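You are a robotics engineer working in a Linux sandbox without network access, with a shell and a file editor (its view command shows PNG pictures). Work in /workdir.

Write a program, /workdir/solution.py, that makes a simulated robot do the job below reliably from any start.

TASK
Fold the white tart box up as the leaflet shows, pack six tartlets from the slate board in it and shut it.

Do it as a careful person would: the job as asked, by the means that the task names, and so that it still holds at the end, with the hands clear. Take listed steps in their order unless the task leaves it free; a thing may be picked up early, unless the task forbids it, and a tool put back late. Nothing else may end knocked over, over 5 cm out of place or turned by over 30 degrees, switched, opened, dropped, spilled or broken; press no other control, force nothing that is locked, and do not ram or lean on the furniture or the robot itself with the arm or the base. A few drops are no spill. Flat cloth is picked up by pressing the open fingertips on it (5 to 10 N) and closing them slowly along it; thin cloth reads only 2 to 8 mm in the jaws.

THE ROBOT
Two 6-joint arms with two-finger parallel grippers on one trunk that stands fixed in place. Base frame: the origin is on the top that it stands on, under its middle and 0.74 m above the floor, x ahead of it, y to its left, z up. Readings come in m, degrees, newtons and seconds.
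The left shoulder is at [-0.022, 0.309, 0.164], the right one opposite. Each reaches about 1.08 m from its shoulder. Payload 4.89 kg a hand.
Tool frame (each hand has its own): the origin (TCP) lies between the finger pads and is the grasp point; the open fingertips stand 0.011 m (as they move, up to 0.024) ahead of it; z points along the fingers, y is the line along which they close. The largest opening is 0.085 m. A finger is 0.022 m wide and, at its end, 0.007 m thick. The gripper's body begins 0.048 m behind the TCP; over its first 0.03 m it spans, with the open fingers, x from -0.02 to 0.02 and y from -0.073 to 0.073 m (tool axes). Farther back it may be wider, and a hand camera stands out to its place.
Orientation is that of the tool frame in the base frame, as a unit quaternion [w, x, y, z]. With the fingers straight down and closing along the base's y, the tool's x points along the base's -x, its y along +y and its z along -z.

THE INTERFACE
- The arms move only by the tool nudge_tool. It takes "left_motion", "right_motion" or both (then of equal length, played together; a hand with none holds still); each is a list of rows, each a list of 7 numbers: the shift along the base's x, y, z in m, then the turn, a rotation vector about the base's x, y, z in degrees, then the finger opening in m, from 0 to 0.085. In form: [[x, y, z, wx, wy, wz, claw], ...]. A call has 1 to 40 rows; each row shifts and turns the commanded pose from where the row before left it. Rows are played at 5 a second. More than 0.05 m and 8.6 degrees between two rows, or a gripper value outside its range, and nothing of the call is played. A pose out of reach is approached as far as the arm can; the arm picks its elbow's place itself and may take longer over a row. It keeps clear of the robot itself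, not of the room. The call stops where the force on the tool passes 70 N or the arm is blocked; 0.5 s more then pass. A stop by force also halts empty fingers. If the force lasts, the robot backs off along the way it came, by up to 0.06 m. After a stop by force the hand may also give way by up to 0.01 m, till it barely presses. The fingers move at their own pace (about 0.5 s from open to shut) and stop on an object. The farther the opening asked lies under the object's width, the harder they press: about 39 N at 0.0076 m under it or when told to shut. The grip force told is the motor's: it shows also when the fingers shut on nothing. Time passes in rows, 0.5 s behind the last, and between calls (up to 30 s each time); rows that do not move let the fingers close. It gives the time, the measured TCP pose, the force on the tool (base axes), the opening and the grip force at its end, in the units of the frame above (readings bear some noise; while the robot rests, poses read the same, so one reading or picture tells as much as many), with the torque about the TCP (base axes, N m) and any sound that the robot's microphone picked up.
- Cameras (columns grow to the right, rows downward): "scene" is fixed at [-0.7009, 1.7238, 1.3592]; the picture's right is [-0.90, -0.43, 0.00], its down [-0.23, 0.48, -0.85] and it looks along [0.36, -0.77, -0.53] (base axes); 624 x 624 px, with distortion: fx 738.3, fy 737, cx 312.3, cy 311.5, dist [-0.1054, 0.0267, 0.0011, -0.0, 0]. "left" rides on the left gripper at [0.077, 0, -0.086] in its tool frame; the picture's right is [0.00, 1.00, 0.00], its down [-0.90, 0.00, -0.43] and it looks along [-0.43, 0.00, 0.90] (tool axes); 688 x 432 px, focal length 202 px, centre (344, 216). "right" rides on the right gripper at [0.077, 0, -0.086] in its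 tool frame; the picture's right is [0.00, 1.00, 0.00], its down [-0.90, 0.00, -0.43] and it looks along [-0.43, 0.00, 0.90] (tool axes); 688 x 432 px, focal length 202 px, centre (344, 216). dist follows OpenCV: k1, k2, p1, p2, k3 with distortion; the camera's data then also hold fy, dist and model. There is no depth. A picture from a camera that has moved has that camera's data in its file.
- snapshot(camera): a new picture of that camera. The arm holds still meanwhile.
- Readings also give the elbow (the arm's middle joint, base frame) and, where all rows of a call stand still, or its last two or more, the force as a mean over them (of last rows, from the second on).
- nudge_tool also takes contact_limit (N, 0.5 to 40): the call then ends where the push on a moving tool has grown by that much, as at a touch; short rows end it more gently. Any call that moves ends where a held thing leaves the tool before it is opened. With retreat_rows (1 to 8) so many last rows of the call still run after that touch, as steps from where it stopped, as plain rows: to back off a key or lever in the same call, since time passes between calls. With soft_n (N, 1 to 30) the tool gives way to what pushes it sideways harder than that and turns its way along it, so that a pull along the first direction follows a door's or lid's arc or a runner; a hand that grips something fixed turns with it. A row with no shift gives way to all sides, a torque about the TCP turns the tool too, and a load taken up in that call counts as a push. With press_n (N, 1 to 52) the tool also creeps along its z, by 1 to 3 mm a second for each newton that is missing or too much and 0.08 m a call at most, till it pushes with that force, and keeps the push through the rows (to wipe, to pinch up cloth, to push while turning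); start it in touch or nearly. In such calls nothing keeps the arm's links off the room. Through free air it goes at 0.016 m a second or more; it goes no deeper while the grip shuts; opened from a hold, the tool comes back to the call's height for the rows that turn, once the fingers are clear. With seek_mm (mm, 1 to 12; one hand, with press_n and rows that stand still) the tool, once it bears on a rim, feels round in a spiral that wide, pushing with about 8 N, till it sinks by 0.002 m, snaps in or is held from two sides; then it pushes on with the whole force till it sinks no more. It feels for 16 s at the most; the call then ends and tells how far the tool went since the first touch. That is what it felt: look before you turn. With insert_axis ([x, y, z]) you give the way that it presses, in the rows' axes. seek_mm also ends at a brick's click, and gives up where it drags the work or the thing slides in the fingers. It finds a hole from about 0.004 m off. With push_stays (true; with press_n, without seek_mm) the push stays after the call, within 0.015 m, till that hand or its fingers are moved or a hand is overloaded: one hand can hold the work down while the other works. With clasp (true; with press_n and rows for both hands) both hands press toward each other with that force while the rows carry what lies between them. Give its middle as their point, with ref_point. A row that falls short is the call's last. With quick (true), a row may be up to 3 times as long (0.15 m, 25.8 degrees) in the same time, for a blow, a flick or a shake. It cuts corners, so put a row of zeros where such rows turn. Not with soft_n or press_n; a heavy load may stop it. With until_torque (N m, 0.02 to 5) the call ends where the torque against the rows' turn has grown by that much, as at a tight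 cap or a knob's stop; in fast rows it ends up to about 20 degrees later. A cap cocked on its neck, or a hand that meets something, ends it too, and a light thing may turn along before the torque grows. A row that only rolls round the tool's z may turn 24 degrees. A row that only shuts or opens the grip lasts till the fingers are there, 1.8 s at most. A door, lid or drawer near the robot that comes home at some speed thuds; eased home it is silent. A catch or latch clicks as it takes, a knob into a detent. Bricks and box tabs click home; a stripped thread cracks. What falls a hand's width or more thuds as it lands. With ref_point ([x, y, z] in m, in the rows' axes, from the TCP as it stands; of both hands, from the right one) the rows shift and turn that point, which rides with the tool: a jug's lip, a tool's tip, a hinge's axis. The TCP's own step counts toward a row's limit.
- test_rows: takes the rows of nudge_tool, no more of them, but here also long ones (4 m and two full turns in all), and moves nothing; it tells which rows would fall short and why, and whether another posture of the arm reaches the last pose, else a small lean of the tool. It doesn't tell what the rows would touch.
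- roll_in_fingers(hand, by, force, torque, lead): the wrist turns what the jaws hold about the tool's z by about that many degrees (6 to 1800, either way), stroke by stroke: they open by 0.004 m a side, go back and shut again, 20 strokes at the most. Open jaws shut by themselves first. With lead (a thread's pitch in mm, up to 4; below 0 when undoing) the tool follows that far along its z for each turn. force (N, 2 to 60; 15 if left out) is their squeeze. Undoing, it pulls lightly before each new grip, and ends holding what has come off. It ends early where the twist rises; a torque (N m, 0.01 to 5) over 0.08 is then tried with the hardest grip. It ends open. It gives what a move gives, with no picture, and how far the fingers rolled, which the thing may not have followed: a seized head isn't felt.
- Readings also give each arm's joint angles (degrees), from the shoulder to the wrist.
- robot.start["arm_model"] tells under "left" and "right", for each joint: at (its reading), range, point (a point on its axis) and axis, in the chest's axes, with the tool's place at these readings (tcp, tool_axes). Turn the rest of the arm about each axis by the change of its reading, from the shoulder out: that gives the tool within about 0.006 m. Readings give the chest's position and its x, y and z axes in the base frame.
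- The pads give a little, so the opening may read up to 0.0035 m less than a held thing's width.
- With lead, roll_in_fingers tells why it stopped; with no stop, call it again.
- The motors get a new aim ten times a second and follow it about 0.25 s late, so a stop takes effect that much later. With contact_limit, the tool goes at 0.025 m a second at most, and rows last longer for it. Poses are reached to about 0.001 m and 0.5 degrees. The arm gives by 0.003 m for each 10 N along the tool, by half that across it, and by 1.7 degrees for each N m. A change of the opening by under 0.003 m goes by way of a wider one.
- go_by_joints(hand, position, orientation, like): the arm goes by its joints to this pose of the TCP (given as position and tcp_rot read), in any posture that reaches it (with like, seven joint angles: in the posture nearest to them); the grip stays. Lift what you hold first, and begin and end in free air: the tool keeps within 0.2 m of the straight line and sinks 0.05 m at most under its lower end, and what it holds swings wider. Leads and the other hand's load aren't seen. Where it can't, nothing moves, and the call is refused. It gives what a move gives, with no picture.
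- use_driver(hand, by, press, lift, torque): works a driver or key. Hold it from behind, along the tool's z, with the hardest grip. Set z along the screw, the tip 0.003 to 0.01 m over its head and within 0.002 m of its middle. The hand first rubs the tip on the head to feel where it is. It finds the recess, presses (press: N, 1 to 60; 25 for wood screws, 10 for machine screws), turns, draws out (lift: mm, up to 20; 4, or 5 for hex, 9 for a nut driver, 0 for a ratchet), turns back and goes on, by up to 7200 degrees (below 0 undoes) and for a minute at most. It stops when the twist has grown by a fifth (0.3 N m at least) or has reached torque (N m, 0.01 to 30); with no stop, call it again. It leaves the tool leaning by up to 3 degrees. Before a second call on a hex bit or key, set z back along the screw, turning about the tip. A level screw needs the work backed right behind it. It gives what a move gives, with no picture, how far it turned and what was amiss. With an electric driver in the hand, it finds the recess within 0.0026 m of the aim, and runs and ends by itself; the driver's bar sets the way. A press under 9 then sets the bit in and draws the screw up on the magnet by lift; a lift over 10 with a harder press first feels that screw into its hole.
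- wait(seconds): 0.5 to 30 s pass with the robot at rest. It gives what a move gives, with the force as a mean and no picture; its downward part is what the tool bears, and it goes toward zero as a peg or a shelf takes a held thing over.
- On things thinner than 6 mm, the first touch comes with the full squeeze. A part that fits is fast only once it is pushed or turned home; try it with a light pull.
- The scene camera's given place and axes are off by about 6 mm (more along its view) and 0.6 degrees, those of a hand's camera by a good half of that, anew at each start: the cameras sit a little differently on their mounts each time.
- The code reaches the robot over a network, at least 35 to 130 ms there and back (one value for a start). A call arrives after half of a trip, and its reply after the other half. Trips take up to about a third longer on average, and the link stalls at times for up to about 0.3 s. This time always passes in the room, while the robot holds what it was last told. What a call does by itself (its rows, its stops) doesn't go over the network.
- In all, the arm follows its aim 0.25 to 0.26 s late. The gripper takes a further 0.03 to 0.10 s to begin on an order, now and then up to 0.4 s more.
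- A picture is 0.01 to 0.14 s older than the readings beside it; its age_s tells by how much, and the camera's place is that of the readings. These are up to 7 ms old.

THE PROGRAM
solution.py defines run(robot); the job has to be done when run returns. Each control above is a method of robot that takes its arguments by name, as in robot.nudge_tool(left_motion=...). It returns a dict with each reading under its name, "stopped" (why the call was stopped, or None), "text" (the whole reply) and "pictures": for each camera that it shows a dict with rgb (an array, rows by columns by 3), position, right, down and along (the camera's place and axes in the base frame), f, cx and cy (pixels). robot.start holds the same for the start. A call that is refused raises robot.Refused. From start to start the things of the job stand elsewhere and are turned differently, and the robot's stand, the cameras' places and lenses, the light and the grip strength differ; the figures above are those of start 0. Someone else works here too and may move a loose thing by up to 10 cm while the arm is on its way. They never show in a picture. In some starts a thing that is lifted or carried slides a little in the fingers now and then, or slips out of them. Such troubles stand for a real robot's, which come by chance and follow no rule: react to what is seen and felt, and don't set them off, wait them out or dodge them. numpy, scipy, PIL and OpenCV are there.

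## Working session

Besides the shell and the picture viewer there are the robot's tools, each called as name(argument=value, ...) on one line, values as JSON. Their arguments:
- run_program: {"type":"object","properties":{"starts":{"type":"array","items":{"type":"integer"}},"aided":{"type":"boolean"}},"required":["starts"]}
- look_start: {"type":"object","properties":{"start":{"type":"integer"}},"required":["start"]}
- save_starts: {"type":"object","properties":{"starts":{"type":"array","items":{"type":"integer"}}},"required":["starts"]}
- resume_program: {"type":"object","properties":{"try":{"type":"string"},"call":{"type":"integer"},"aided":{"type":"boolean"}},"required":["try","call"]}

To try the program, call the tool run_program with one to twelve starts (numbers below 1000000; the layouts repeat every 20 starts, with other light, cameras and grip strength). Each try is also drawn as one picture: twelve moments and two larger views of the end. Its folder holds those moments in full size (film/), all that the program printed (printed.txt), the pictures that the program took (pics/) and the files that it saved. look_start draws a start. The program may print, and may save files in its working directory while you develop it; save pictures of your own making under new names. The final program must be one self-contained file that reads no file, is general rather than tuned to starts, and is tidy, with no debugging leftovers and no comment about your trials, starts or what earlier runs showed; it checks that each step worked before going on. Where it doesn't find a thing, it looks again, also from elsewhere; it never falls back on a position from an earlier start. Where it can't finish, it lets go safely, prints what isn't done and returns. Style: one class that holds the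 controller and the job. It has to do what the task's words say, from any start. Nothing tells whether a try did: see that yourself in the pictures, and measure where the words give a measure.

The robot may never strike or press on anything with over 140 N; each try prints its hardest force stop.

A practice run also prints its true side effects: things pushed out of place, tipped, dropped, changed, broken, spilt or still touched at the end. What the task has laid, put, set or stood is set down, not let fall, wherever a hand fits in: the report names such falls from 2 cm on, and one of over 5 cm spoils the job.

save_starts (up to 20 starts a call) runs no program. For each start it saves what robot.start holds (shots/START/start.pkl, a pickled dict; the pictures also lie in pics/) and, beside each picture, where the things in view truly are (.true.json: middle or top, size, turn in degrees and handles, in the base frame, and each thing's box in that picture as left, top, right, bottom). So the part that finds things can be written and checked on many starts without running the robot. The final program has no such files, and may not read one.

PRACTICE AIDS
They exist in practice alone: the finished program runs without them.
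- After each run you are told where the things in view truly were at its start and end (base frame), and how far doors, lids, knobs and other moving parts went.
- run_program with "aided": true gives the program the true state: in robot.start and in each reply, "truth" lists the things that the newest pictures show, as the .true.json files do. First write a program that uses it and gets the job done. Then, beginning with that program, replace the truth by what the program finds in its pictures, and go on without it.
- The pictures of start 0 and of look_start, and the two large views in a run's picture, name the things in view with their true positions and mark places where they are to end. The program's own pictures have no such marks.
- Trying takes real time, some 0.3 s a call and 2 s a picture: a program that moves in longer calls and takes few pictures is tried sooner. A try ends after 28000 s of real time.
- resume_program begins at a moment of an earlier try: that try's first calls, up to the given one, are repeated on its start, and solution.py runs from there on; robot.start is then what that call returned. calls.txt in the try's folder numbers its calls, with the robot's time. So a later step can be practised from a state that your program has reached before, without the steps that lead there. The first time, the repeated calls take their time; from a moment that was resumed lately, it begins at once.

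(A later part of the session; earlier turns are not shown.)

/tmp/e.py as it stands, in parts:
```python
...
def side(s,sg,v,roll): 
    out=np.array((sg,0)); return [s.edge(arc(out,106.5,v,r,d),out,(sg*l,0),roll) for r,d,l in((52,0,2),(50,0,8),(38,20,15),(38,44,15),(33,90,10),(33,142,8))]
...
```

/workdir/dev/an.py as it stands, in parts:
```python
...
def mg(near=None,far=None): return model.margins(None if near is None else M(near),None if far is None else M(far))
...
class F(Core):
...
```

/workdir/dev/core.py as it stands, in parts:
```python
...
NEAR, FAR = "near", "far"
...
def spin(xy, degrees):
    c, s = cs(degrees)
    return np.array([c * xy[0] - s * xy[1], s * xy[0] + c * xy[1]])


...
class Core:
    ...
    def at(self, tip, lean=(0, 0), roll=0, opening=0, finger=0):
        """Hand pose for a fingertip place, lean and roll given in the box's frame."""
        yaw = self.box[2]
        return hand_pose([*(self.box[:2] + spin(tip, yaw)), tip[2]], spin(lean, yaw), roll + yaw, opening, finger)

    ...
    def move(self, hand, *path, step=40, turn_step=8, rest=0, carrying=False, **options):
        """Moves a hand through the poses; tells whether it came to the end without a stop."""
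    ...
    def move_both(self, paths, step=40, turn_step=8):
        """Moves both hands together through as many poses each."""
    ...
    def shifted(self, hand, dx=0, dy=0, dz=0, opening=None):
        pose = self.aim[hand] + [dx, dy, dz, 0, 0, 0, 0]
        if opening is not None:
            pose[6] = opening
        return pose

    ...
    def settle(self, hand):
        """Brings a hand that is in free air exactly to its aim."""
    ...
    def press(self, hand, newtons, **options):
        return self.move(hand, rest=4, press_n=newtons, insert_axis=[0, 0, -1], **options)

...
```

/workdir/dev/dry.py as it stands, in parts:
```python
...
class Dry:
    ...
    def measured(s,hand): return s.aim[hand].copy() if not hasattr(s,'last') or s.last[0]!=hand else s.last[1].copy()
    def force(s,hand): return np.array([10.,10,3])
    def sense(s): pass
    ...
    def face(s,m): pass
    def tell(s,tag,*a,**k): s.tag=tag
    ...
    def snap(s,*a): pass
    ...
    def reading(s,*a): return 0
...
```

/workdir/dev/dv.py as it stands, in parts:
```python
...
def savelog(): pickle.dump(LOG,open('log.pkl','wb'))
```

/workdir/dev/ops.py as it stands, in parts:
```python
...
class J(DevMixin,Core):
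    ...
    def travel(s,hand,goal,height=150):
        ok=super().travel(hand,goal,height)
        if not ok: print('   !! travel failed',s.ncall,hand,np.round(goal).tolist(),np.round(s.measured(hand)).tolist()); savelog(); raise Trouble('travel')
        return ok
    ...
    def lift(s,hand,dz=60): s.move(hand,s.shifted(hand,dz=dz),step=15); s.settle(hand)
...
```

View /tmp/a.png

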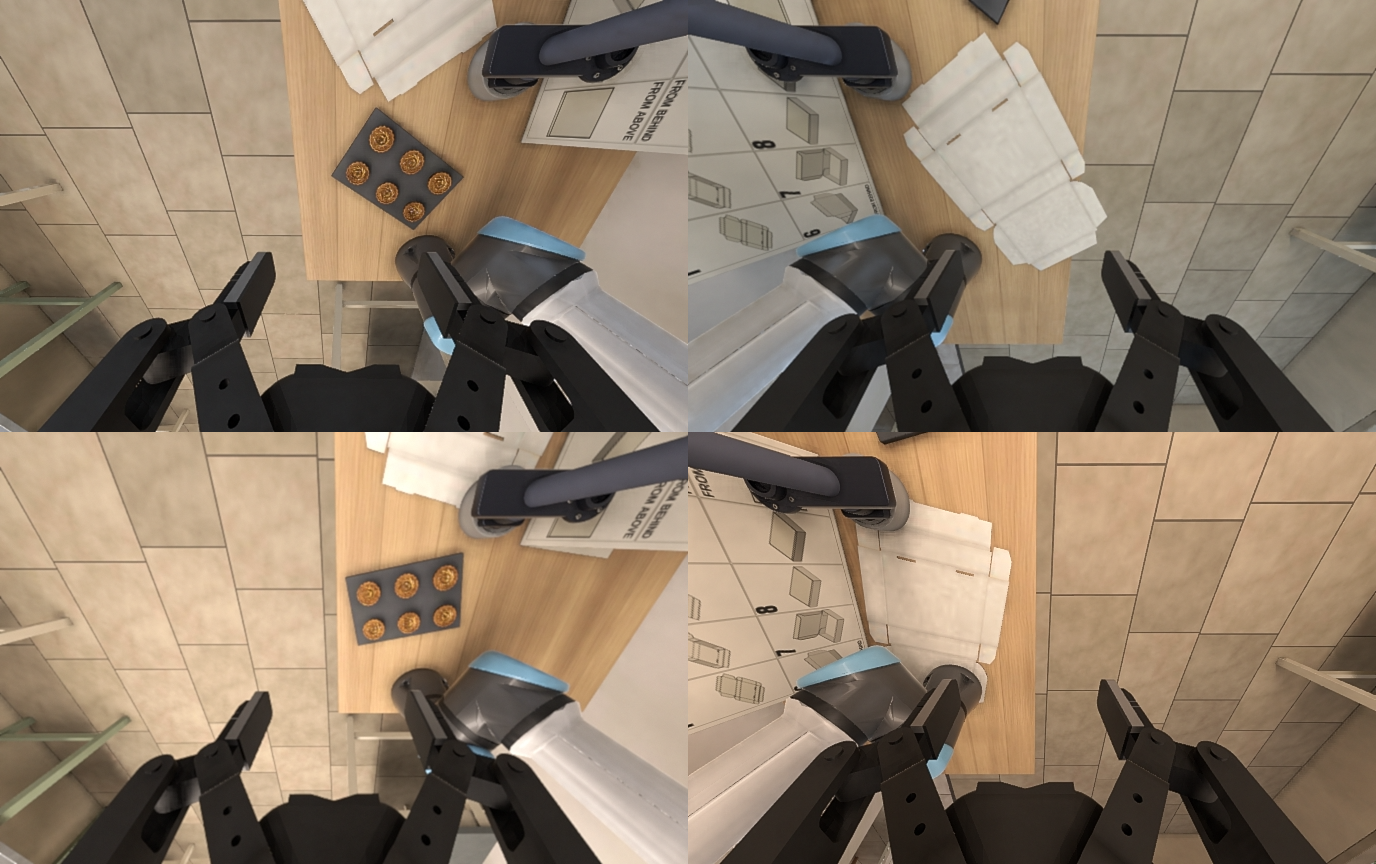

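```bash
cd /workdir; cat > solution.py <<'E'
import sys,time; sys.path.insert(0,'/workdir/dev')
from ops import *
def look(s,hand,name):
    r=s.snap(hand); pickle.dump(dict(pic=r['pictures'][s.side[hand]],truth=r['truth'],pose=s.measured(hand),side=s.side[hand],mirror=s.mirror,rot=s.reading(hand,'tcp_rot'),pos=s.reading(hand,'position')),open(name+'.pkl','wb'))
def run(robot):
    t0=time.time(); s=J(robot)
    up={h:[np.array([*s.aim[h][:2],370,0,0,0,0])] for h in(NEAR,FAR)}; s.move_both(up)
    s.move_both({NEAR:[np.array([290,190,360,0,0,-90,0.])],FAR:[np.array([290,-190,360,0,0,90,0.])]}); s.move(NEAR,rest=1)
    look(s,NEAR,'a_left'); look(s,FAR,'a_right'); s.snap(NEAR)
    b=[t for t in s.truth if t['name']=='white tart box']
    s.face(not b or b[0]['centre'][1]<0)
    for i,p in enumerate(((230,180,230,0,0,-180,0),(220,170,190,0,0,-90,0),(230,170,210,0,0,0,0))):
        s.move(NEAR,np.array(p,float),rest=1,turn_step=8); look(s,NEAR,f'n{i}')
    s.move(NEAR,np.array([320,300,330,0,0,-90,0.]))
    for i,p in enumerate(((200,130,230,0,0,0,0),(170,130,190,0,0,90,0),(170,130,210,0,0,180,0))):
        s.move(FAR,np.array(p,float),rest=1); look(s,FAR,f'f{i}')
    goal=np.array([105,195,0.]); uv=(60,-35)
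    for k in range(5):
        s.sense(); e=goal-s.box; print('box',np.round(s.box,1))
        if np.linalg.norm(e[:2])<4 and abs(e[2])<2.5: break
        s.travel(FAR,s.at((*uv,14),(0,0),90,56),90); look(s,FAR,f'd{k}'); s.move(FAR,s.at((*uv,-3),(0,0),90,56),step=2,contact_limit=3); s.press(FAR,10)
        z=s.aim[FAR][2]; path=[]
        for s.box in np.linspace(s.box,goal,5)[1:]:
            p=s.at((*uv,0),(0,0),90,56); p[2]=z; path.append(p)
        s.move(FAR,*path,step=4,turn_step=1.5,press_n=10,insert_axis=[0,0,-1]); s.tell('dragged',FAR,0,'x'); s.move(FAR,s.shifted(FAR,dz=20))
    s.lift(FAR,150); look(s,FAR,'end')
    print('real',round(t0),round(time.time()),'sim',s.reply['time_s']); savelog()
E
cat > /tmp/d.py <<'E'
import sys; sys.path.insert(0,'/workdir/dev')
from an import *
for ls in(1,-1):
  model.LEAFSIDE=ls
  for p in((290,190,360,0,0,-90,0),(230,180,230,0,0,-180,0),(220,170,190,0,0,-90,0),(230,170,210,0,0,0,0)): print(mg(np.array(p,float),np.array([290,-190,360,0,0,90,0.])))
  P=np.array([320,300,330,0,0,-90,0.])
  for p in((200,130,230,0,0,0,0),(170,130,190,0,0,90,0),(170,130,210,0,0,180,0)): print(mg(P,np.array(p,float)).split('F:',1)[1])
  for b in([(54,173,10),(188,133,9),(157,199,-21),(105,195,0)] if ls>0 else [(198,152,-32),(221,149,12),(33,199,12)]): print(b,mg(P,F(b).at((60,-35,3),(0,0),90,56)).split('F:',1)[1])
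E
python /tmp/d.py
```

```text
N:q[21, -27, 108, 81, 90, -69] own 262(6,2) mast 169(1) leaf 133(8) F:q[21, -27, 108, 81, 90, -69] own 262(6,2) mast 169(1) leaf 113(10) NF:264(14,14)
N:q[28, -32, 130, 98, 90, -152] own 192(6,2) mast 176(1) leaf 100(13) F:q[21, -27, 108, 81, 90, -69] own 262(6,2) mast 169(1) leaf 113(10) NF:275(6,14)
N:q[31, -30, 135, 105, 90, -59] own 166(13,0) mast 180(1) leaf 111(9) F:q[21, -27, 108, 81, 90, -69] own 262(6,2) mast 169(1) leaf 113(10) NF:268(6,14)
N:q[29, -30, 132, 102, 90, 29] own 170(13,1) mast 177(13) leaf 124(10) F:q[21, -27, 108, 81, 90, -69] own 262(6,2) mast 169(1) leaf 113(10) NF:266(6,14)
q[62, 10, 96, 106, 90, 62] own 278(6,2) mast 77(6) leaf 128(0) NF:103(6,7)
q[65, 11, 101, 112, 90, -25] own 273(6,2) mast 52(6) leaf 128(0) NF:99(1,9)
q[65, 10, 99, 109, 90, -115] own 275(6,2) mast 52(6) leaf 128(0) NF:101(1,11)
(54, 173, 10) q[71, 26, 110, 136, 90, -29] own 257(6,2) mast 18(6) leaf 113(5) NF:20(1,14)
(188, 133, 9) q[56, 25, 112, 137, 90, -43] own 253(6,2) mast 104(3) leaf -7(11) NF:141(1,14)
(157, 199, -21) q[63, 27, 109, 135, 90, -6] own 261(6,2) mast 82(6) leaf 44(11) NF:72(1,9)
(105, 195, 0) q[67, 27, 107, 135, 90, -23] own 264(6,2) mast 59(6) leaf 76(11) NF:46(1,14)
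N:q[21, -27, 108, 81, 90, -69] own 262(6,2) mast 169(1) leaf 87(1) F:q[21, -27, 108, 81, 90, -69] own 262(6,2) mast 169(1) leaf 62(0) NF:264(14,14)
N:q[28, -32, 130, 98, 90, -152] own 192(6,2) mast 176(1) leaf 75(1) F:q[21, -27, 108, 81, 90, -69] own 262(6,2) mast 169(1) leaf 62(0) NF:275(6,14)
N:q[31, -30, 135, 105, 90, -59] own 166(13,0) mast 180(1) leaf 71(1) F:q[21, -27, 108, 81, 90, -69] own 262(6,2) mast 169(1) leaf 62(0) NF:268(6,14)
N:q[29, -30, 132, 102, 90, 29] own 170(13,1) mast 177(13) leaf 73(1) F:q[21, -27, 108, 81, 90, -69] own 262(6,2) mast 169(1) leaf 62(0) NF:266(6,14)
q[62, 10, 96, 106, 90, 62] own 278(6,2) mast 77(6) leaf 10(1) NF:103(6,7)
q[65, 11, 101, 112, 90, -25] own 273(6,2) mast 52(6) leaf 7(1) NF:99(1,9)
q[65, 10, 99, 109, 90, -115] own 275(6,2) mast 52(6) leaf 7(1) NF:101(1,11)
(198, 152, -32) q[57, 22, 116, 138, 90, -1] own 241(6,2) mast 96(6) leaf 16(1) NF:124(1,9)
(221, 149, 12) q[54, 28, 107, 135, 90, -48] own 265(6,2) mast 91(3) leaf 19(1) NF:129(10,7)
(33, 199, 12) q[73, 28, 106, 134, 90, -29] own 267(6,2) mast 22(6) leaf -0(1) NF:-12(1,14)
```

```bash
cd /workdir; python - <<'E'
s=open('solution.py').read()
s=s.replace("goal=np.array([105,195,0.]); uv=(60,-35)","goal=np.array([105,195,0.])").replace("        s.travel(FAR,s.at((*uv,14)","        uv=(np.clip(190-s.box[0],0,70),-72)\n        s.travel(FAR,s.at((*uv,14)")
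open('solution.py','w').write(s)
s=open('/tmp/d.py').read().replace("(60,-35,3)","(np.clip(190-b[0],0,70),-72,3)")
s=s.replace("  for p in((290","  for p in()and((290").replace("  for p in((200","  for p in()and((200")
exec(s)
E
```

```text
(54, 173, 10) q[68, 22, 116, 138, 90, -32] own 242(6,2) mast 20(6) leaf 100(11) NF:58(1,14)
(188, 133, 9) q[58, 18, 122, 140, 90, -41] own 221(6,2) mast 73(6) leaf 35(11) NF:136(1,14)
(157, 199, -21) q[65, 23, 114, 138, 90, -4] own 247(6,2) mast 43(6) leaf 76(11) NF:77(1,9)
(105, 195, 0) q[64, 24, 113, 137, 90, -26] own 250(6,2) mast 54(6) leaf 64(11) NF:77(1,14)
(198, 152, -32) q[64, 20, 119, 139, 90, 6] own 232(6,2) mast 38(6) leaf 8(1) NF:95(1,9)
(221, 149, 12) q[56, 21, 118, 139, 90, -46] own 236(6,2) mast 100(6) leaf 17(1) NF:146(1,14)
(33, 199, 12) q[71, 25, 111, 136, 90, -31] own 254(6,2) mast 14(6) leaf 2(1) NF:24(1,14)
```

run_program(starts=[5,9,1,3], aided=true)

```text
start 5: the program ran to its end; ended at 102 s after 64 calls; force stops 0; side effects: none; picture: runs/053_start5/film.png
truly, at the start (base frame, m): white tart box middle [0.198, -0.152, 0.002], turned -148.0 degrees; tartlet middle [0.135, 0.16, 0.021], turned 17.0 degrees; white tart box inside top [0.199, -0.153, 0.003], turned -148.0 degrees; tartlet middle [0.244, 0.183, 0.021], turned 64.0 degrees; tartlet middle [0.115, 0.27, 0.021], turned -124.0 degrees; tartlet middle [0.179, 0.227, 0.021], turned -30.0 degrees; tartlet middle [0.2, 0.117, 0.021], turned 111.0 degrees; white tart box left front ear middle [0.25, 0.008, 0.002], turned to -0.0 degrees (shut 90.0, open 0.0); white tart box left side middle [0.307, -0.083, 0.002], turned to 0.0 degrees (shut 90.0, open 0.0); white tart box left back ear middle [0.363, -0.17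, 0.002], turned to 0.0 degrees (shut 90.0, open 0.0); slate board middle [0.157, 0.194, 0.006], turned -124.0 degrees; white tart box front wall middle [0.142, -0.064, 0.002], turned to -0.0 degrees (shut 90.0, open 0.0); white tart box wall top middle [0.128, -0.042, 0.002], turned to -0.0 degrees (shut 90.0, open 0.0); white tart box inner wall middle [0.115, -0.02, 0.002], turned to 0.0 degrees (shut 90.0, open 0.0); white tart box left lid wing middle [0.409, -0.262, 0.002], turned to 0.0 degrees (shut 90.0, open 0.0); white tart box back wall middle [0.254, -0.24, 0.002], turned to -0.0 degrees (shut 90.0, open 0.0)
truly, at the end (base frame, m): white tart box middle [0.152, -0.199, 0.002], turned -155.0 degrees; tartlet middle [0.135, 0.16, 0.021], turned 17.0 degrees; white tart box inside top [0.153, -0.2, 0.003], turned -155.0 degrees; tartlet middle [0.07, 0.204, 0.021], turned -77.0 degrees; tartlet middle [0.244, 0.183, 0.021], turned 64.0 degrees; tartlet middle [0.115, 0.27, 0.021], turned -124.0 degrees; tartlet middle [0.179, 0.227, 0.021], turned -30.0 degrees; tartlet middle [0.2, 0.117, 0.021], turned 111.0 degrees; white tart box front wall middle [0.107, -0.105, 0.002], turned to 0.0 degrees (shut 90.0, open 0.0); white tart box wall top middle [0.096, -0.081, 0.002], turned to 0.1 degrees (shut 90.0, open 0.0); white tart box inner wall middle [0.085, -0.058, 0.002], turned to 0.0 degrees (shut 90.0, open 0.0); white tart box left front ear middle [0.223, -0.047, 0.002], turned to 0.0 degrees (shut 90.0, open 0.0); white tart box left side middle [0.269, -0.143, 0.002], turned to 0.0 degrees (shut 90.0, open 0.0); white tart box right front ear middle [-0.01, -0.158, 0.002], turned to 0.0 degrees (shut 90.0, open 0.0); white tart box right side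 middle [0.035, -0.254, 0.002], turned to 0.2 degrees (shut 90.0, open 0.0); white tart box back wall middle [0.197, -0.293, 0.002], turned to -0.0 degrees (shut 90.0, open 0.0)
truly, parts that move: white tart box left front ear turns from 90 (shut) to 0 (open) degrees: -0 at the start, -0 to -0 on the way, 0 at the end; white tart box left side turns from 90 (shut) to 0 (open) degrees: 0 at the start, 0 to 0 on the way, 0 at the end; white tart box left back ear turns from 90 (shut) to 0 (open) degrees: 0 at the start, 0 to 0 on the way, 0 at the end; white tart box front wall turns from 90 (shut) to 0 (open) degrees: -0 at the start, -0 to -0 on the way, 0 at the end; white tart box wall top turns from 90 (shut) to 0 (open) degrees: -0 at the start, -0 to 0.1 on the way, 0.1 at the end; white tart box inner wall turns from 90 (shut) to 0 (open) degrees: 0 at the start, 0 to 0 on the way, 0 at the end; white tart box left lid wing turns from 90 (shut) to 0 (open) degrees: 0 at the start, 0 to 0 on the way, 0 at the end; white tart box back wall turns from 90 (shut) to 0 (open) degrees: -0 at the start, -0 to -0 on the way, -0 at the end
box [198.  152.  -32.4]
27:dragged [1.1, -72.5, 2.6] F[2.3, -3.9, 10.2] w57.4  [179.4, 173.4, -30.0] 
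box [179.4 173.4 -30. ]
36:dragged [13.6, -72.2, 2.6] F[2.0, -4.0, 10.2] w57.6  [167.8, 184.8, -28.2] 
   !! 37 far stopped in row 1 (left hand): the held thing left the tool; the commanded pose is now the measured one
box [167.4 185.  -28.1]
44:dragged [23.9, -73.0, 2.5] F[2.6, -4.3, 10.7] w57.4  [160.8, 192.2, -26.8] 
   !! 45 far stopped in row 1 (left hand): the held thing left the tool; the commanded pose is now the measured one
box [160.2 192.2 -26.8]
52:dragged [31.3, -73.1, 2.7] F[2.5, -3.8, 10.6] w57.7  [155.6, 196.0, -26.1] 
   !! 53 far stopped in row 1 (left hand): the held thing left the tool; the commanded pose is now the measured one
box [155.6 196.  -26.1]
60:dragged [36.8, -73.0, 2.8] F[2.0, -4.0, 10.1] w57.8  [152.0, 199.0, -25.5] 
   !! 61 far stopped in row 1 (left hand): the held thing left the tool; the commanded pose is now the measured one
real 1797900726 1797900874 sim 101.8

start 9: the program ran to its end; ended at 94 s after 67 calls; force stops 0; side effects: none; picture: runs/053_start9/film.png
truly, at the start (base frame, m): white tart box middle [0.058, -0.185, 0.002], turned 167.0 degrees; tartlet middle [0.137, 0.137, 0.021], turned -165.0 degrees; white tart box inside top [0.057, -0.187, 0.003], turned 167.0 degrees; tartlet middle [0.045, 0.2, 0.021], turned -24.0 degrees; tartlet middle [0.06, 0.121, 0.021], turned -71.0 degrees; tartlet middle [0.213, 0.152, 0.021], turned 101.0 degrees; tartlet middle [0.197, 0.23, 0.021], turned 148.0 degrees; tartlet middle [0.121, 0.215, 0.021], turned -118.0 degrees; white tart box left front ear middle [0.208, -0.111, 0.002], turned to -0.0 degrees (shut 90.0, open 0.0); slate board middle [0.129, 0.176, 0.006], turned 101.0 degrees
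truly, at the end (base frame, m): white tart box middle [0.091, -0.188, 0.002], turned 173.0 degrees; tartlet middle [0.137, 0.137, 0.021], turned -165.0 degrees; white tart box inside top [0.091, -0.19, 0.003], turned 173.0 degrees; tartlet middle [0.045, 0.2, 0.021], turned -24.0 degrees; tartlet middle [0.06, 0.121, 0.021], turned -71.0 degrees; tartlet middle [0.213, 0.152, 0.021], turned 101.0 degrees; tartlet middle [0.197, 0.23, 0.021], turned 148.0 degrees; tartlet middle [0.121, 0.215, 0.021], turned -118.0 degrees; white tart box left front ear middle [0.233, -0.099, 0.002], turned to 0.0 degrees (shut 90.0, open 0.0); white tart box front wall middle [0.105, -0.084, 0.002], turned to 0.0 degrees (shut 90.0, open 0.0); white tart box left side middle [0.219, -0.204, 0.002], turned to 0.0 degrees (shut 90.0, open 0.0); white tart box wall top middle [0.108, -0.059, 0.002], turned to 0.0 degrees (shut 90.0, open 0.0); white tart box inner wall middle [0.111, -0.034, 0.002], turned to 0.0 degrees (shut 90.0, open 0.0); white tart box left back ear middle [0.206, -0.307, 0.002], turned to 0.0 degrees (shut 90.0, open 0.0); white tart box back wall middle [0.078, -0.291, 0.002], turned to -0.0 degrees (shut 90.0, open 0.0); white tart box right front ear middle [-0.023, -0.065, 0.002], turned to 0.0 degrees (shut 90.0, open 0.0)
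truly, parts that move: white tart box left front ear turns from 90 (shut) to 0 (open) degrees: -0 at the start, -0 to -0 on the way, 0 at the end; white tart box left side turns from 90 (shut) to 0 (open) degrees: 0 at the start, 0 to 0 on the way, 0 at the end; white tart box left back ear turns from 90 (shut) to 0 (open) degrees: 0 at the start, 0 to 0 on the way, 0 at the end; white tart box front wall turns from 90 (shut) to 0 (open) degrees: -0 at the start, -0 to -0 on the way, 0 at the end; white tart box wall top turns from 90 (shut) to 0 (open) degrees: -0 at the start, -0 to -0 on the way, 0 at the end; white tart box inner wall turns from 90 (shut) to 0 (open) degrees: 0 at the start, 0 to 0 on the way, 0 at the end; white tart box back wall turns from 90 (shut) to 0 (open) degrees: -0 at the start, -0 to -0 on the way, -0 at the end; white tart box left lid wing turns from 90 (shut) to 0 (open) degrees: 0 at the start, 0 to 0 on the way, 0 at the end
box [ 57.6 185.3  13. ]
   !! 25 far stopped in row 5 (left hand): the held thing left the tool; the commanded pose is now the measured one
26:dragged [69.5, -70.9, 2.9] F[-3.2, 0.8, 8.0] w56.4  [74.1, 186.0, 10.7] 
box [ 74.1 185.6  10.6]
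35:dragged [68.7, -71.1, 3.0] F[-3.2, -0.1, 9.5] w56.5  [82.0, 186.7, 9.2] 
box [ 82.2 186.6   9.4]
44:dragged [68.8, -71.8, 2.7] F[-3.7, -0.9, 9.9] w56.4  [86.9, 187.1, 8.5] 
box [ 86.9 187.1   8.5]
53:dragged [69.2, -71.4, 2.7] F[-3.6, 0.3, 9.4] w56.3  [89.9, 187.1, 7.9] 
box [ 89.9 186.9   7.7]
62:dragged [69.3, -71.0, 3.0] F[-4.7, -0.2, 9.3] w56.8  [91.3, 188.1, 7.4] 
real 1797900726 1797900857 sim 94.0

start 1: the program ran to its end; ended at 108 s after 75 calls; force stops 0; side effects: none; picture: runs/053_start1/film.png
truly, at the start (base frame, m): white tart box middle [0.157, 0.199, 0.002], turned -21.0 degrees; tartlet middle [0.057, -0.235, 0.021], turned -104.0 degrees; white tart box inside top [0.157, 0.201, 0.003], turned -21.0 degrees; tartlet middle [0.129, -0.264, 0.021], turned 162.0 degrees; tartlet middle [0.087, -0.16, 0.021], turned -57.0 degrees; tartlet middle [0.159, -0.19, 0.021], turned -151.0 degrees; tart box leaflet middle [0.468, 0.132, 0.133], turned -105.0 degrees; white tart box right front ear middle [0.238, 0.053, 0.002], turned to -0.0 degrees (shut 90.0, open 0.0); white tart box right side middle [0.277, 0.153, 0.002], turned to 0.0 degrees (shut 90.0, open 0.0); white tart box right back ear middle [0.314, 0.25, 0.002], turned to 0.0 degrees (shut 90.0, open 0.0)
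truly, at the end (base frame, m): white tart box middle [0.139, 0.206, 0.002], turned -19.0 degrees; white tart box inside top [0.14, 0.208, 0.003], turned -19.0 degrees; tartlet middle [0.087, -0.16, 0.021], turned -57.0 degrees; tartlet middle [0.231, -0.219, 0.021], turned 115.0 degrees; tartlet middle [0.201, -0.293, 0.021], turned 68.0 degrees; tartlet middle [0.159, -0.19, 0.021], turned -151.0 degrees; white tart box front wall middle [0.106, 0.107, 0.002], turned to 0.0 degrees (shut 90.0, open 0.0); white tart box wall top middle [0.097, 0.083, 0.002], turned to 0.0 degrees (shut 90.0, open 0.0); white tart box right front ear middle [0.227, 0.064, 0.002], turned to 0.0 degrees (shut 90.0, open 0.0); white tart box inner wall middle [0.089, 0.059, 0.002], turned to 0.0 degrees (shut 90.0, open 0.0); white tart box right side middle [0.261, 0.165, 0.002], turned to 0.0 degrees (shut 90.0, open 0.0); white tart box left front ear middle [-0.017, 0.146, 0.002], turned to 0.0 degrees (shut 90.0, open 0.0); white tart box back wall middle [0.172, 0.305, 0.002], turned to -0.0 degrees (shut 90.0, open 0.0); white tart box left side middle [0.017, 0.247, 0.002], turned to 0.0 degrees (shut 90.0, open 0.0); white tart box right back ear middle [0.294, 0.263, 0.002], turned to 0.0 degrees (shut 90.0, open 0.0); white tart box left back ear middle [0.05, 0.345, 0.002], turned to 0.0 degrees (shut 90.0, open 0.0)
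truly, parts that move: white tart box right front ear turns from 90 (shut) to 0 (open) degrees: -0 at the start, -0 to -0 on the way, 0 at the end; white tart box right side turns from 90 (shut) to 0 (open) degrees: 0 at the start, 0 to 0 on the way, 0 at the end; white tart box right back ear turns from 90 (shut) to 0 (open) degrees: 0 at the start, 0 to 0 on the way, 0 at the end; white tart box back wall turns from 90 (shut) to 0 (open) degrees: -0 at the start, -0 to -0 on the way, -0 at the end; white tart box right lid wing turns from 90 (shut) to 0 (open) degrees: 0 at the start, 0 to 0 on the way, 0 at the end; white tart box front wall turns from 90 (shut) to 0 (open) degrees: -0 at the start, -0 to -0 on the way, 0 at the end; white tart box lid turns from 90 (shut) to 0 (open) degrees: 0 at the start, 0 to 0 on the way, 0 at the end; white tart box wall top turns from 90 (shut) to 0 (open) degrees: -0 at the start, -0 to -0 on the way, 0 at the end
box [156.6 199.4 -21.1]
   !! 27 far stopped in row 8 (right hand): the held thing left the tool; the commanded pose is now the measured one
28:dragged [34.5, -71.2, 2.5] F[1.3, -1.0, 10.6] w58.1  [148.8, 202.2, -20.3] 
box [148.8 202.2 -20.3]
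37:dragged [43.4, -72.2, 2.6] F[1.9, -1.5, 7.3] w56.9  [145.0, 203.8, -19.9] 
   !! 38 far stopped in row 1 (right hand): the held thing left the tool; the commanded pose is now the measured one
box [145.  203.6 -19.8]
49:dragged [46.7, -72.4, 2.5] F[2.2, -4.0, 10.6] w57.1  [141.4, 205.0, -19.1] 
   !! 50 far stopped in row 1 (right hand): the held thing left the tool; the commanded pose is now the measured one
box [141.4 205.  -19.1]
61:dragged [50.1, -72.6, 2.6] F[2.9, -2.6, 9.6] w56.7  [140.2, 205.4, -18.9] 
box [140.  205.4 -18.8]
70:dragged [51.9, -71.6, 2.9] F[3.6, -3.3, 9.5] w57.0  [139.0, 206.0, -18.6] 
real 1797900727 1797900880 sim 107.9

start 3: the program ran to its end; ended at 95 s after 72 calls; force stops 0; side effects: none; picture: runs/053_start3/film.png
truly, at the start (base frame, m): white tart box middle [0.054, 0.173, 0.002], turned 10.0 degrees; tartlet middle [0.081, -0.132, 0.021], turned 16.0 degrees; white tart box inside top [0.054, 0.175, 0.003], turned 10.0 degrees; tartlet middle [0.157, -0.116, 0.021], turned 110.0 degrees; tartlet middle [0.174, -0.194, 0.021], turned 157.0 degrees; tartlet middle [0.098, -0.211, 0.021], turned 63.0 degrees; tartlet middle [0.022, -0.227, 0.021], turned -31.0 degrees; tartlet middle [0.005, -0.149, 0.021], turned -78.0 degrees; tart box leaflet middle [0.38, 0.124, 0.133], turned -96.0 degrees; white tart box right front ear middle [0.2, 0.089, 0.002], turned to -0.0 degrees (shut 90.0, open 0.0)
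truly, at the end (base frame, m): white tart box middle [0.092, 0.187, 0.002], turned 6.0 degrees; tartlet middle [0.081, -0.132, 0.021], turned 16.0 degrees; white tart box inside top [0.091, 0.189, 0.003], turned 6.0 degrees; tartlet middle [0.157, -0.116, 0.021], turned 110.0 degrees; tartlet middle [0.174, -0.194, 0.021], turned 157.0 degrees; tartlet middle [0.098, -0.211, 0.021], turned 63.0 degrees; tartlet middle [0.022, -0.227, 0.021], turned -31.0 degrees; tartlet middle [0.005, -0.149, 0.021], turned -78.0 degrees; white tart box right front ear middle [0.231, 0.094, 0.002], turned to 0.0 degrees (shut 90.0, open 0.0); white tart box front wall middle [0.102, 0.083, 0.002], turned to 0.0 degrees (shut 90.0, open 0.0); white tart box right side middle [0.22, 0.201, 0.002], turned to 0.0 degrees (shut 90.0, open 0.0); white tart box wall top middle [0.105, 0.058, 0.002], turned to -0.0 degrees (shut 90.0, open 0.0); white tart box inner wall middle [0.108, 0.032, 0.002], turned to -0.0 degrees (shut 90.0, open 0.0); tart box leaflet middle [0.38, 0.124, 0.133], turned -96.0 degrees; white tart box right back ear middle [0.209, 0.304, 0.002], turned to 0.0 degrees (shut 90.0, open 0.0); white tart box back wall middle [0.081, 0.291, 0.002], turned to -0.0 degrees (shut 90.0, open 0.0)
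truly, parts that move: white tart box right front ear turns from 90 (shut) to 0 (open) degrees: -0 at the start, -0 to -0 on the way, 0 at the end; white tart box right side turns from 90 (shut) to 0 (open) degrees: 0 at the start, 0 to 0 on the way, 0 at the end; white tart box right back ear turns from 90 (shut) to 0 (open) degrees: 0 at the start, 0 to 0 on the way, 0 at the end; white tart box front wall turns from 90 (shut) to 0 (open) degrees: -0 at the start, -0 to -0 on the way, 0 at the end; white tart box right lid wing turns from 90 (shut) to 0 (open) degrees: 0 at the start, 0 to 0 on the way, 0 at the end; white tart box wall top turns from 90 (shut) to 0 (open) degrees: -0 at the start, -0 to -0 on the way, -0 at the end; white tart box back wall turns from 90 (shut) to 0 (open) degrees: -0 at the start, -0 to -0 on the way, -0 at the end; white tart box inner wall turns from 90 (shut) to 0 (open) degrees: 0 at the start, 0 to 0 on the way, -0 at the end
box [ 54.3 172.8   9.7]
27:dragged [69.2, -72.5, 2.8] F[-2.8, 0.9, 6.4] w56.5  [71.9, 181.7, 8.7] 
box [ 71.9 181.7   8.7]
36:dragged [68.7, -72.2, 2.8] F[-3.1, -1.4, 9.6] w57.0  [81.6, 186.1, 7.4] 
box [ 81.6 186.1   7.4]
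45:dragged [68.8, -71.9, 2.8] F[-3.5, -2.5, 10.8] w56.3  [87.3, 187.1, 6.8] 
box [ 87.3 187.1   6.8]
56:dragged [69.4, -71.4, 2.8] F[-3.2, -1.0, 9.4] w57.0  [90.3, 187.1, 6.2] 
box [ 90.3 187.1   6.2]
67:dragged [68.8, -72.0, 2.6] F[-4.4, -1.1, 9.9] w56.8  [91.5, 187.0, 6.0] 
real 1797900726 1797900859 sim 94.6
```

```bash
cd /workdir; grep -l -i drag runs/*/printed.txt; for r in 016_start11 017_start17 018_start17 019_start17 020_start13; do echo == $r; grep -i -E "drag|push" runs/$r/printed.txt | head -12 | cut -c1-170; done; grep -n -i -B1 -A8 "drag" runs/020_start13/solution.py | head -50
```

```text
runs/004_start11/printed.txt
runs/018_start17/printed.txt
runs/020_start13/printed.txt
runs/053_start1/printed.txt
runs/053_start3/printed.txt
runs/053_start5/printed.txt
runs/053_start9/printed.txt
== 016_start11
== 017_start17
== 018_start17
11:drag [46. 11.]  FW=0 RS=0 RF=0 WT=-0 IW=-0 BW=0 RB=0 LS=0 LF=0 [100.4, 200.0, 7.5] 
16:drag [14.  0.]  FW=0 RS=0 WT=-0 RF=0 IW=-0 BW=0 RB=0 LS=0 LF=0 [109.4, 201.2, 8.1] 
== 019_start17
== 020_start13
12:drag [50. 35.]   [94.2, 192.4, -9.5] 
18:drag [15.  3.]   [102.2, 195.2, -9.2] 
24:drag [ 5. -0.]   [105.2, 195.4, -8.9] 
83:drag [ 7. 45.]   [126.0, 228.0, -9.8] 
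89:drag [ 2. -4.]   [127.2, 226.1, -9.7] 
8-        s.park_near()
9:        s.drag_to((106,195)); s.sense(); s.mark('placed')
10-        s.hold(FAR,(0,-52),(8,-25),90); s.sense()
11-        s.fold_side(1); s.sense(); s.hold(FAR,(20,-52),(18,-20),45); s.fold_side(-1); s.sense(); s.mark('sides')
12-        s.hold(FAR,(70,-105),(15,-20),135,15)
13-        s.fold_ear(NEAR,-1,1,(-20,-20),30,18); s.fold_ear(NEAR,1,1,(10,-15),-60,16)
14:        s.park_near(); s.drag_to((128,225),(60,-105)); s.sense(); s.mark('shifted')
15-        s.hold(FAR,(70,-105),(15,-20),135,15)
16-        s.fold_ear(NEAR,-1,-1,(22,0),-120,16)
17-        s.tell('ears'); s.mark('ears')
18-    finally: savelog()
```

```bash
cd /workdir; cp solution.py dev/survey053.py; cat > solution.py <<'E'
import sys,time; sys.path.insert(0,'/workdir/dev')
from ops import *
def run(robot):
    s=J(robot)
    up={h:[np.array([*s.aim[h][:2],370,0,0,0,0])] for h in(NEAR,FAR)}; s.move_both(up)
    s.move_both({NEAR:[np.array([320,300,330,0,0,-90,0.])],FAR:[np.array([200,60,330,0,0,90,0.])]}); s.move(NEAR,rest=1)
    sg=-1
    for N,step,w,lean,roll,rot in((10,4,0,(0,0),0,0),(20,4,0,(0,0),0,0),(35,4,0,(0,0),0,0),(20,12,0,(0,0),0,0),(20,4,0,(0,-15),0,0),(20,4,0,(15,0),0,0),(20,4,0,(15,0),0,0),(35,4,50,(0,0),0,0),(35,4,50,(0,0),0,12),(35,4,0,(0,0),0,12)):
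        s.sense(); b=s.box.copy(); uv=(20,-72); sg=-sg if N+step!=14 else -1
        s.move(FAR,s.at((*uv,25),lean,roll,w),s.at((*uv,9),lean,roll,w),rest=1); s.settle(FAR); s.move(FAR,s.at((*uv,-3),lean,roll,w),step=2,contact_limit=3); s.press(FAR,N)
        p=s.aim[FAR].copy(); q=p+([0,0,0,0,0,sg*rot,0] if rot else [30*sg,0,0,0,0,0,0])
        s.move(FAR,q,step=step,turn_step=1.5,press_n=N,insert_axis=[0,0,-1]); f=s.force(FAR); s.move(FAR,s.shifted(FAR,dz=35),rest=1); s.settle(FAR)
        s.sense(); print(N,step,w,lean,sg,rot,'F',np.round(f,1),'moved',np.round(s.box[:2]+spin(uv,s.box[2])-b[:2]-spin(uv,b[2]),1),round(s.box[2]-b[2],1))
E
```

```text
(no output)
```

run_program(starts=[4,18], aided=true)

```text
start 4: the program ran to its end; ended at 108 s after 70 calls; force stops 1, the hardest at 70 N; side effects: none; picture: runs/054_start4/film.png
truly, at the start (base frame, m): white tart box middle [0.15, 0.184, 0.002], turned -12.0 degrees; tart box leaflet middle [0.506, 0.126, 0.133], turned -88.0 degrees
truly, at the end (base frame, m): white tart box middle [0.15, 0.196, 0.002], turned -13.0 degrees; tartlet middle [0.234, -0.165, 0.021], turned 88.0 degrees; white tart box inside top [0.151, 0.198, 0.003], turned -13.0 degrees; tartlet middle [0.157, -0.152, 0.021], turned -6.0 degrees; tartlet middle [0.22, -0.244, 0.021], turned 135.0 degrees; white tart box front wall middle [0.128, 0.094, 0.002], turned to 0.0 degrees (shut 90.0, open 0.0); white tart box wall top middle [0.122, 0.069, 0.002], turned to 0.9 degrees (shut 90.0, open 0.0); white tart box inner wall middle [0.117, 0.044, 0.002], turned to 0.0 degrees (shut 90.0, open 0.0); white tart box right front ear middle [0.253, 0.064, 0.002], turned to 0.8 degrees (shut 90.0,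 open 0.0); white tart box right side middle [0.276, 0.168, 0.002], turned to 0.7 degrees (shut 90.0, open 0.0); white tart box left front ear middle [0.001, 0.12, 0.002], turned to 0.5 degrees (shut 90.0, open 0.0); white tart box left side middle [0.024, 0.224, 0.002], turned to 0.5 degrees (shut 90.0, open 0.0); white tart box back wall middle [0.173, 0.298, 0.002], turned to -0.0 degrees (shut 90.0, open 0.0); white tart box right back ear middle [0.299, 0.269, 0.002], turned to 0.0 degrees (shut 90.0, open 0.0); white tart box left back ear middle [0.047, 0.325, 0.002], turned to 0.0 degrees (shut 90.0, open 0.0); white tart box lid middle [0.194, 0.394, 0.002], turned to 0.0 degrees (shut 90.0, open 0.0)
truly, parts that move: white tart box right back ear turns from 90 (shut) to 0 (open) degrees: 0 at the start, 0 to 0 on the way, 0 at the end; white tart box right lid wing turns from 90 (shut) to 0 (open) degrees: 0 at the start, 0 to 0.3 on the way, 0.3 at the end; white tart box front wall turns from 90 (shut) to 0 (open) degrees: -0 at the start, -0.1 to 0.9 on the way, 0 at the end; white tart box wall top turns from 90 (shut) to 0 (open) degrees: -0 at the start, -0 to 0.9 on the way, 0.9 at the end; white tart box inner wall turns from 90 (shut) to 0 (open) degrees: 0 at the start, 0 to 0 on the way, 0 at the end; white tart box right side turns from 90 (shut) to 0 (open) degrees: 0 at the start, 0 to 0.8 on the way, 0.7 at the end; white tart box back wall turns from 90 (shut) to 0 (open) degrees: -0 at the start, -0 to -0 on the way, -0 at the end; white tart box lid turns from 90 (shut) to 0 (open) degrees: 0 at the start, 0 to 0 on the way, 0 at the end
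10 4 0 (0, 0) -1 0 F [3.3 0.8 9.6] moved [-20.9   0.3] -1.9
20 4 0 (0, 0) 1 0 F [-6.5 -1.4 19. ] moved [21.5  3.1] 1.4
   !! 22 far stopped in row 8 (right hand): the force on the tool passed its limit at 70 N (the readings are from after the
35 4 0 (0, 0) -1 0 F [1.5 0.5 2.5] moved [-18.6   1.9] -1.0
20 12 0 (0, 0) 1 0 F [-7.1 -4.4 17.4] moved [20.3  1.7] 1.8
20 4 0 (0, -15) -1 0 F [ 9.  -0.4 19. ] moved [-24.5  -0.7] -1.4
20 4 0 (15, 0) 1 0 F [-8.9 -2.2 22. ] moved [25.2  1.9] 1.8
20 4 0 (15, 0) -1 0 F [ 9.   0.5 21.7] moved [-25.8  -1.2] -2.0
   !! 56 far stopped in row 2 (right hand): the held thing left the tool; the commanded pose is now the measured one
35 4 50 (0, 0) 1 0 F [-5.6 -3.6 24.6] moved [22.6  4.6] 0.6
   !! 62 far stopped in row 2 (right hand): the held thing left the tool; the commanded pose is now the measured one
35 4 50 (0, 0) -1 12 F [ 6.9 -7.7 34.5] moved [0. 0.] 0.0
35 4 0 (0, 0) 1 12 F [-1.4 -6.6 34.6] moved [0.  0.2] 0.0

start 18: the program ran to its end; ended at 100 s after 67 calls; force stops 2, the hardest at 70 N; side effects: none; picture: runs/054_start18/film.png
truly, at the start (base frame, m): white tart box middle [0.103, 0.169, 0.002], turned -9.0 degrees; tartlet middle [0.104, -0.119, 0.021], turned -47.0 degrees; white tart box inside top [0.103, 0.171, 0.003], turned -9.0 degrees; tartlet middle [0.163, -0.214, 0.021], turned 172.0 degrees; tartlet middle [0.18, -0.136, 0.021], turned -141.0 degrees; tartlet middle [0.087, -0.197, 0.021], turned -94.0 degrees; tartlet middle [0.256, -0.152, 0.021], turned 125.0 degrees; tartlet middle [0.24, -0.23, 0.021], turned 78.0 degrees; tart box leaflet middle [0.512, 0.021, 0.133], turned -93.0 degrees; slate board middle [0.172, -0.175, 0.006], turned 78.0 degrees
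truly, at the end (base frame, m): white tart box middle [0.102, 0.184, 0.002], turned -10.0 degrees; tartlet middle [0.104, -0.119, 0.021], turned -47.0 degrees; white tart box inside top [0.103, 0.186, 0.003], turned -10.0 degrees; tartlet middle [0.163, -0.214, 0.021], turned 172.0 degrees; tartlet middle [0.18, -0.136, 0.021], turned -141.0 degrees; tartlet middle [0.087, -0.197, 0.021], turned -94.0 degrees; tartlet middle [0.256, -0.152, 0.021], turned 125.0 degrees; tartlet middle [0.24, -0.23, 0.021], turned 78.0 degrees; white tart box front wall middle [0.085, 0.081, 0.002], turned to 0.0 degrees (shut 90.0, open 0.0); white tart box wall top middle [0.08, 0.056, 0.002], turned to 1.2 degrees (shut 90.0, open 0.0); white tart box inner wall middle [0.076, 0.031, 0.002], turned to -0.0 degrees (shut 90.0, open 0.0); white tart box right front ear middle [0.211, 0.057, 0.002], turned to 0.3 degrees (shut 90.0, open 0.0); white tart box right side middle [0.23, 0.162, 0.002], turned to 0.3 degrees (shut 90.0, open 0.0); white tart box left front ear middle [-0.043, 0.101, 0.002], turned to 0.2 degrees (shut 90.0, open 0.0); white tart box left side middle [-0.025, 0.206, 0.002], turned to 0.4 degrees (shut 90.0, open 0.0); white tart box back wall middle [0.12, 0.287, 0.002], turned to -0.0 degrees (shut 90.0, open 0.0)
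truly, parts that move: white tart box right front ear turns from 90 (shut) to 0 (open) degrees: -0 at the start, -0 to 0.3 on the way, 0.3 at the end; white tart box right back ear turns from 90 (shut) to 0 (open) degrees: 0 at the start, 0 to 0 on the way, 0 at the end; white tart box right lid wing turns from 90 (shut) to 0 (open) degrees: 0 at the start, 0 to 0 on the way, 0 at the end; white tart box right side turns from 90 (shut) to 0 (open) degrees: 0 at the start, 0 to 0.3 on the way, 0.3 at the end; white tart box front wall turns from 90 (shut) to 0 (open) degrees: -0 at the start, -0.1 to 0.5 on the way, 0 at the end; white tart box wall top turns from 90 (shut) to 0 (open) degrees: -0 at the start, -0 to 1.2 on the way, 1.2 at the end; white tart box inner wall turns from 90 (shut) to 0 (open) degrees: 0 at the start, 0 to 0 on the way, -0 at the end; white tart box lid turns from 90 (shut) to 0 (open) degrees: 0 at the start, 0 to 0 on the way, 0 at the end
10 4 0 (0, 0) -1 0 F [2.6 0.2 6.5] moved [-19.1   0.3] -1.8
20 4 0 (0, 0) 1 0 F [-7.  -3.5 19.4] moved [19.8  2.6] 1.4
   !! 21 far stopped in row 7 (right hand): the force on the tool passed its limit at 70 N (the readings are from after the
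35 4 0 (0, 0) -1 0 F [-0.9 -0.6  3. ] moved [-11.7   1.5] -0.8
   !! 26 far stopped in row 3 (right hand): the force on the tool passed its limit at 70 N (the readings are from after the
20 12 0 (0, 0) 1 0 F [-0.5 -0.6  1.5] moved [8.7 1.5] 0.8
20 4 0 (0, -15) -1 0 F [ 7.  -0.6 18.2] moved [-25.1  -0.6] -1.9
20 4 0 (15, 0) 1 0 F [-5.9 -2.  18.5] moved [28.1  1.9] 2.4
20 4 0 (15, 0) -1 0 F [ 7.9 -0.6 20.5] moved [-23.7   1.1] -1.9
   !! 53 far stopped in row 2 (right hand): the held thing left the tool; the commanded pose is now the measured one
35 4 50 (0, 0) 1 0 F [-1.6  0.5 14. ] moved [20.   6.1] 0.5
   !! 59 far stopped in row 2 (right hand): the held thing left the tool; the commanded pose is now the measured one
35 4 50 (0, 0) -1 12 F [ 7.9 -9.5 33.2] moved [0. 0.] 0.0
35 4 0 (0, 0) 1 12 F [-2.2 -6.7 35.7] moved [ 0.  -0.2] 0.0
```

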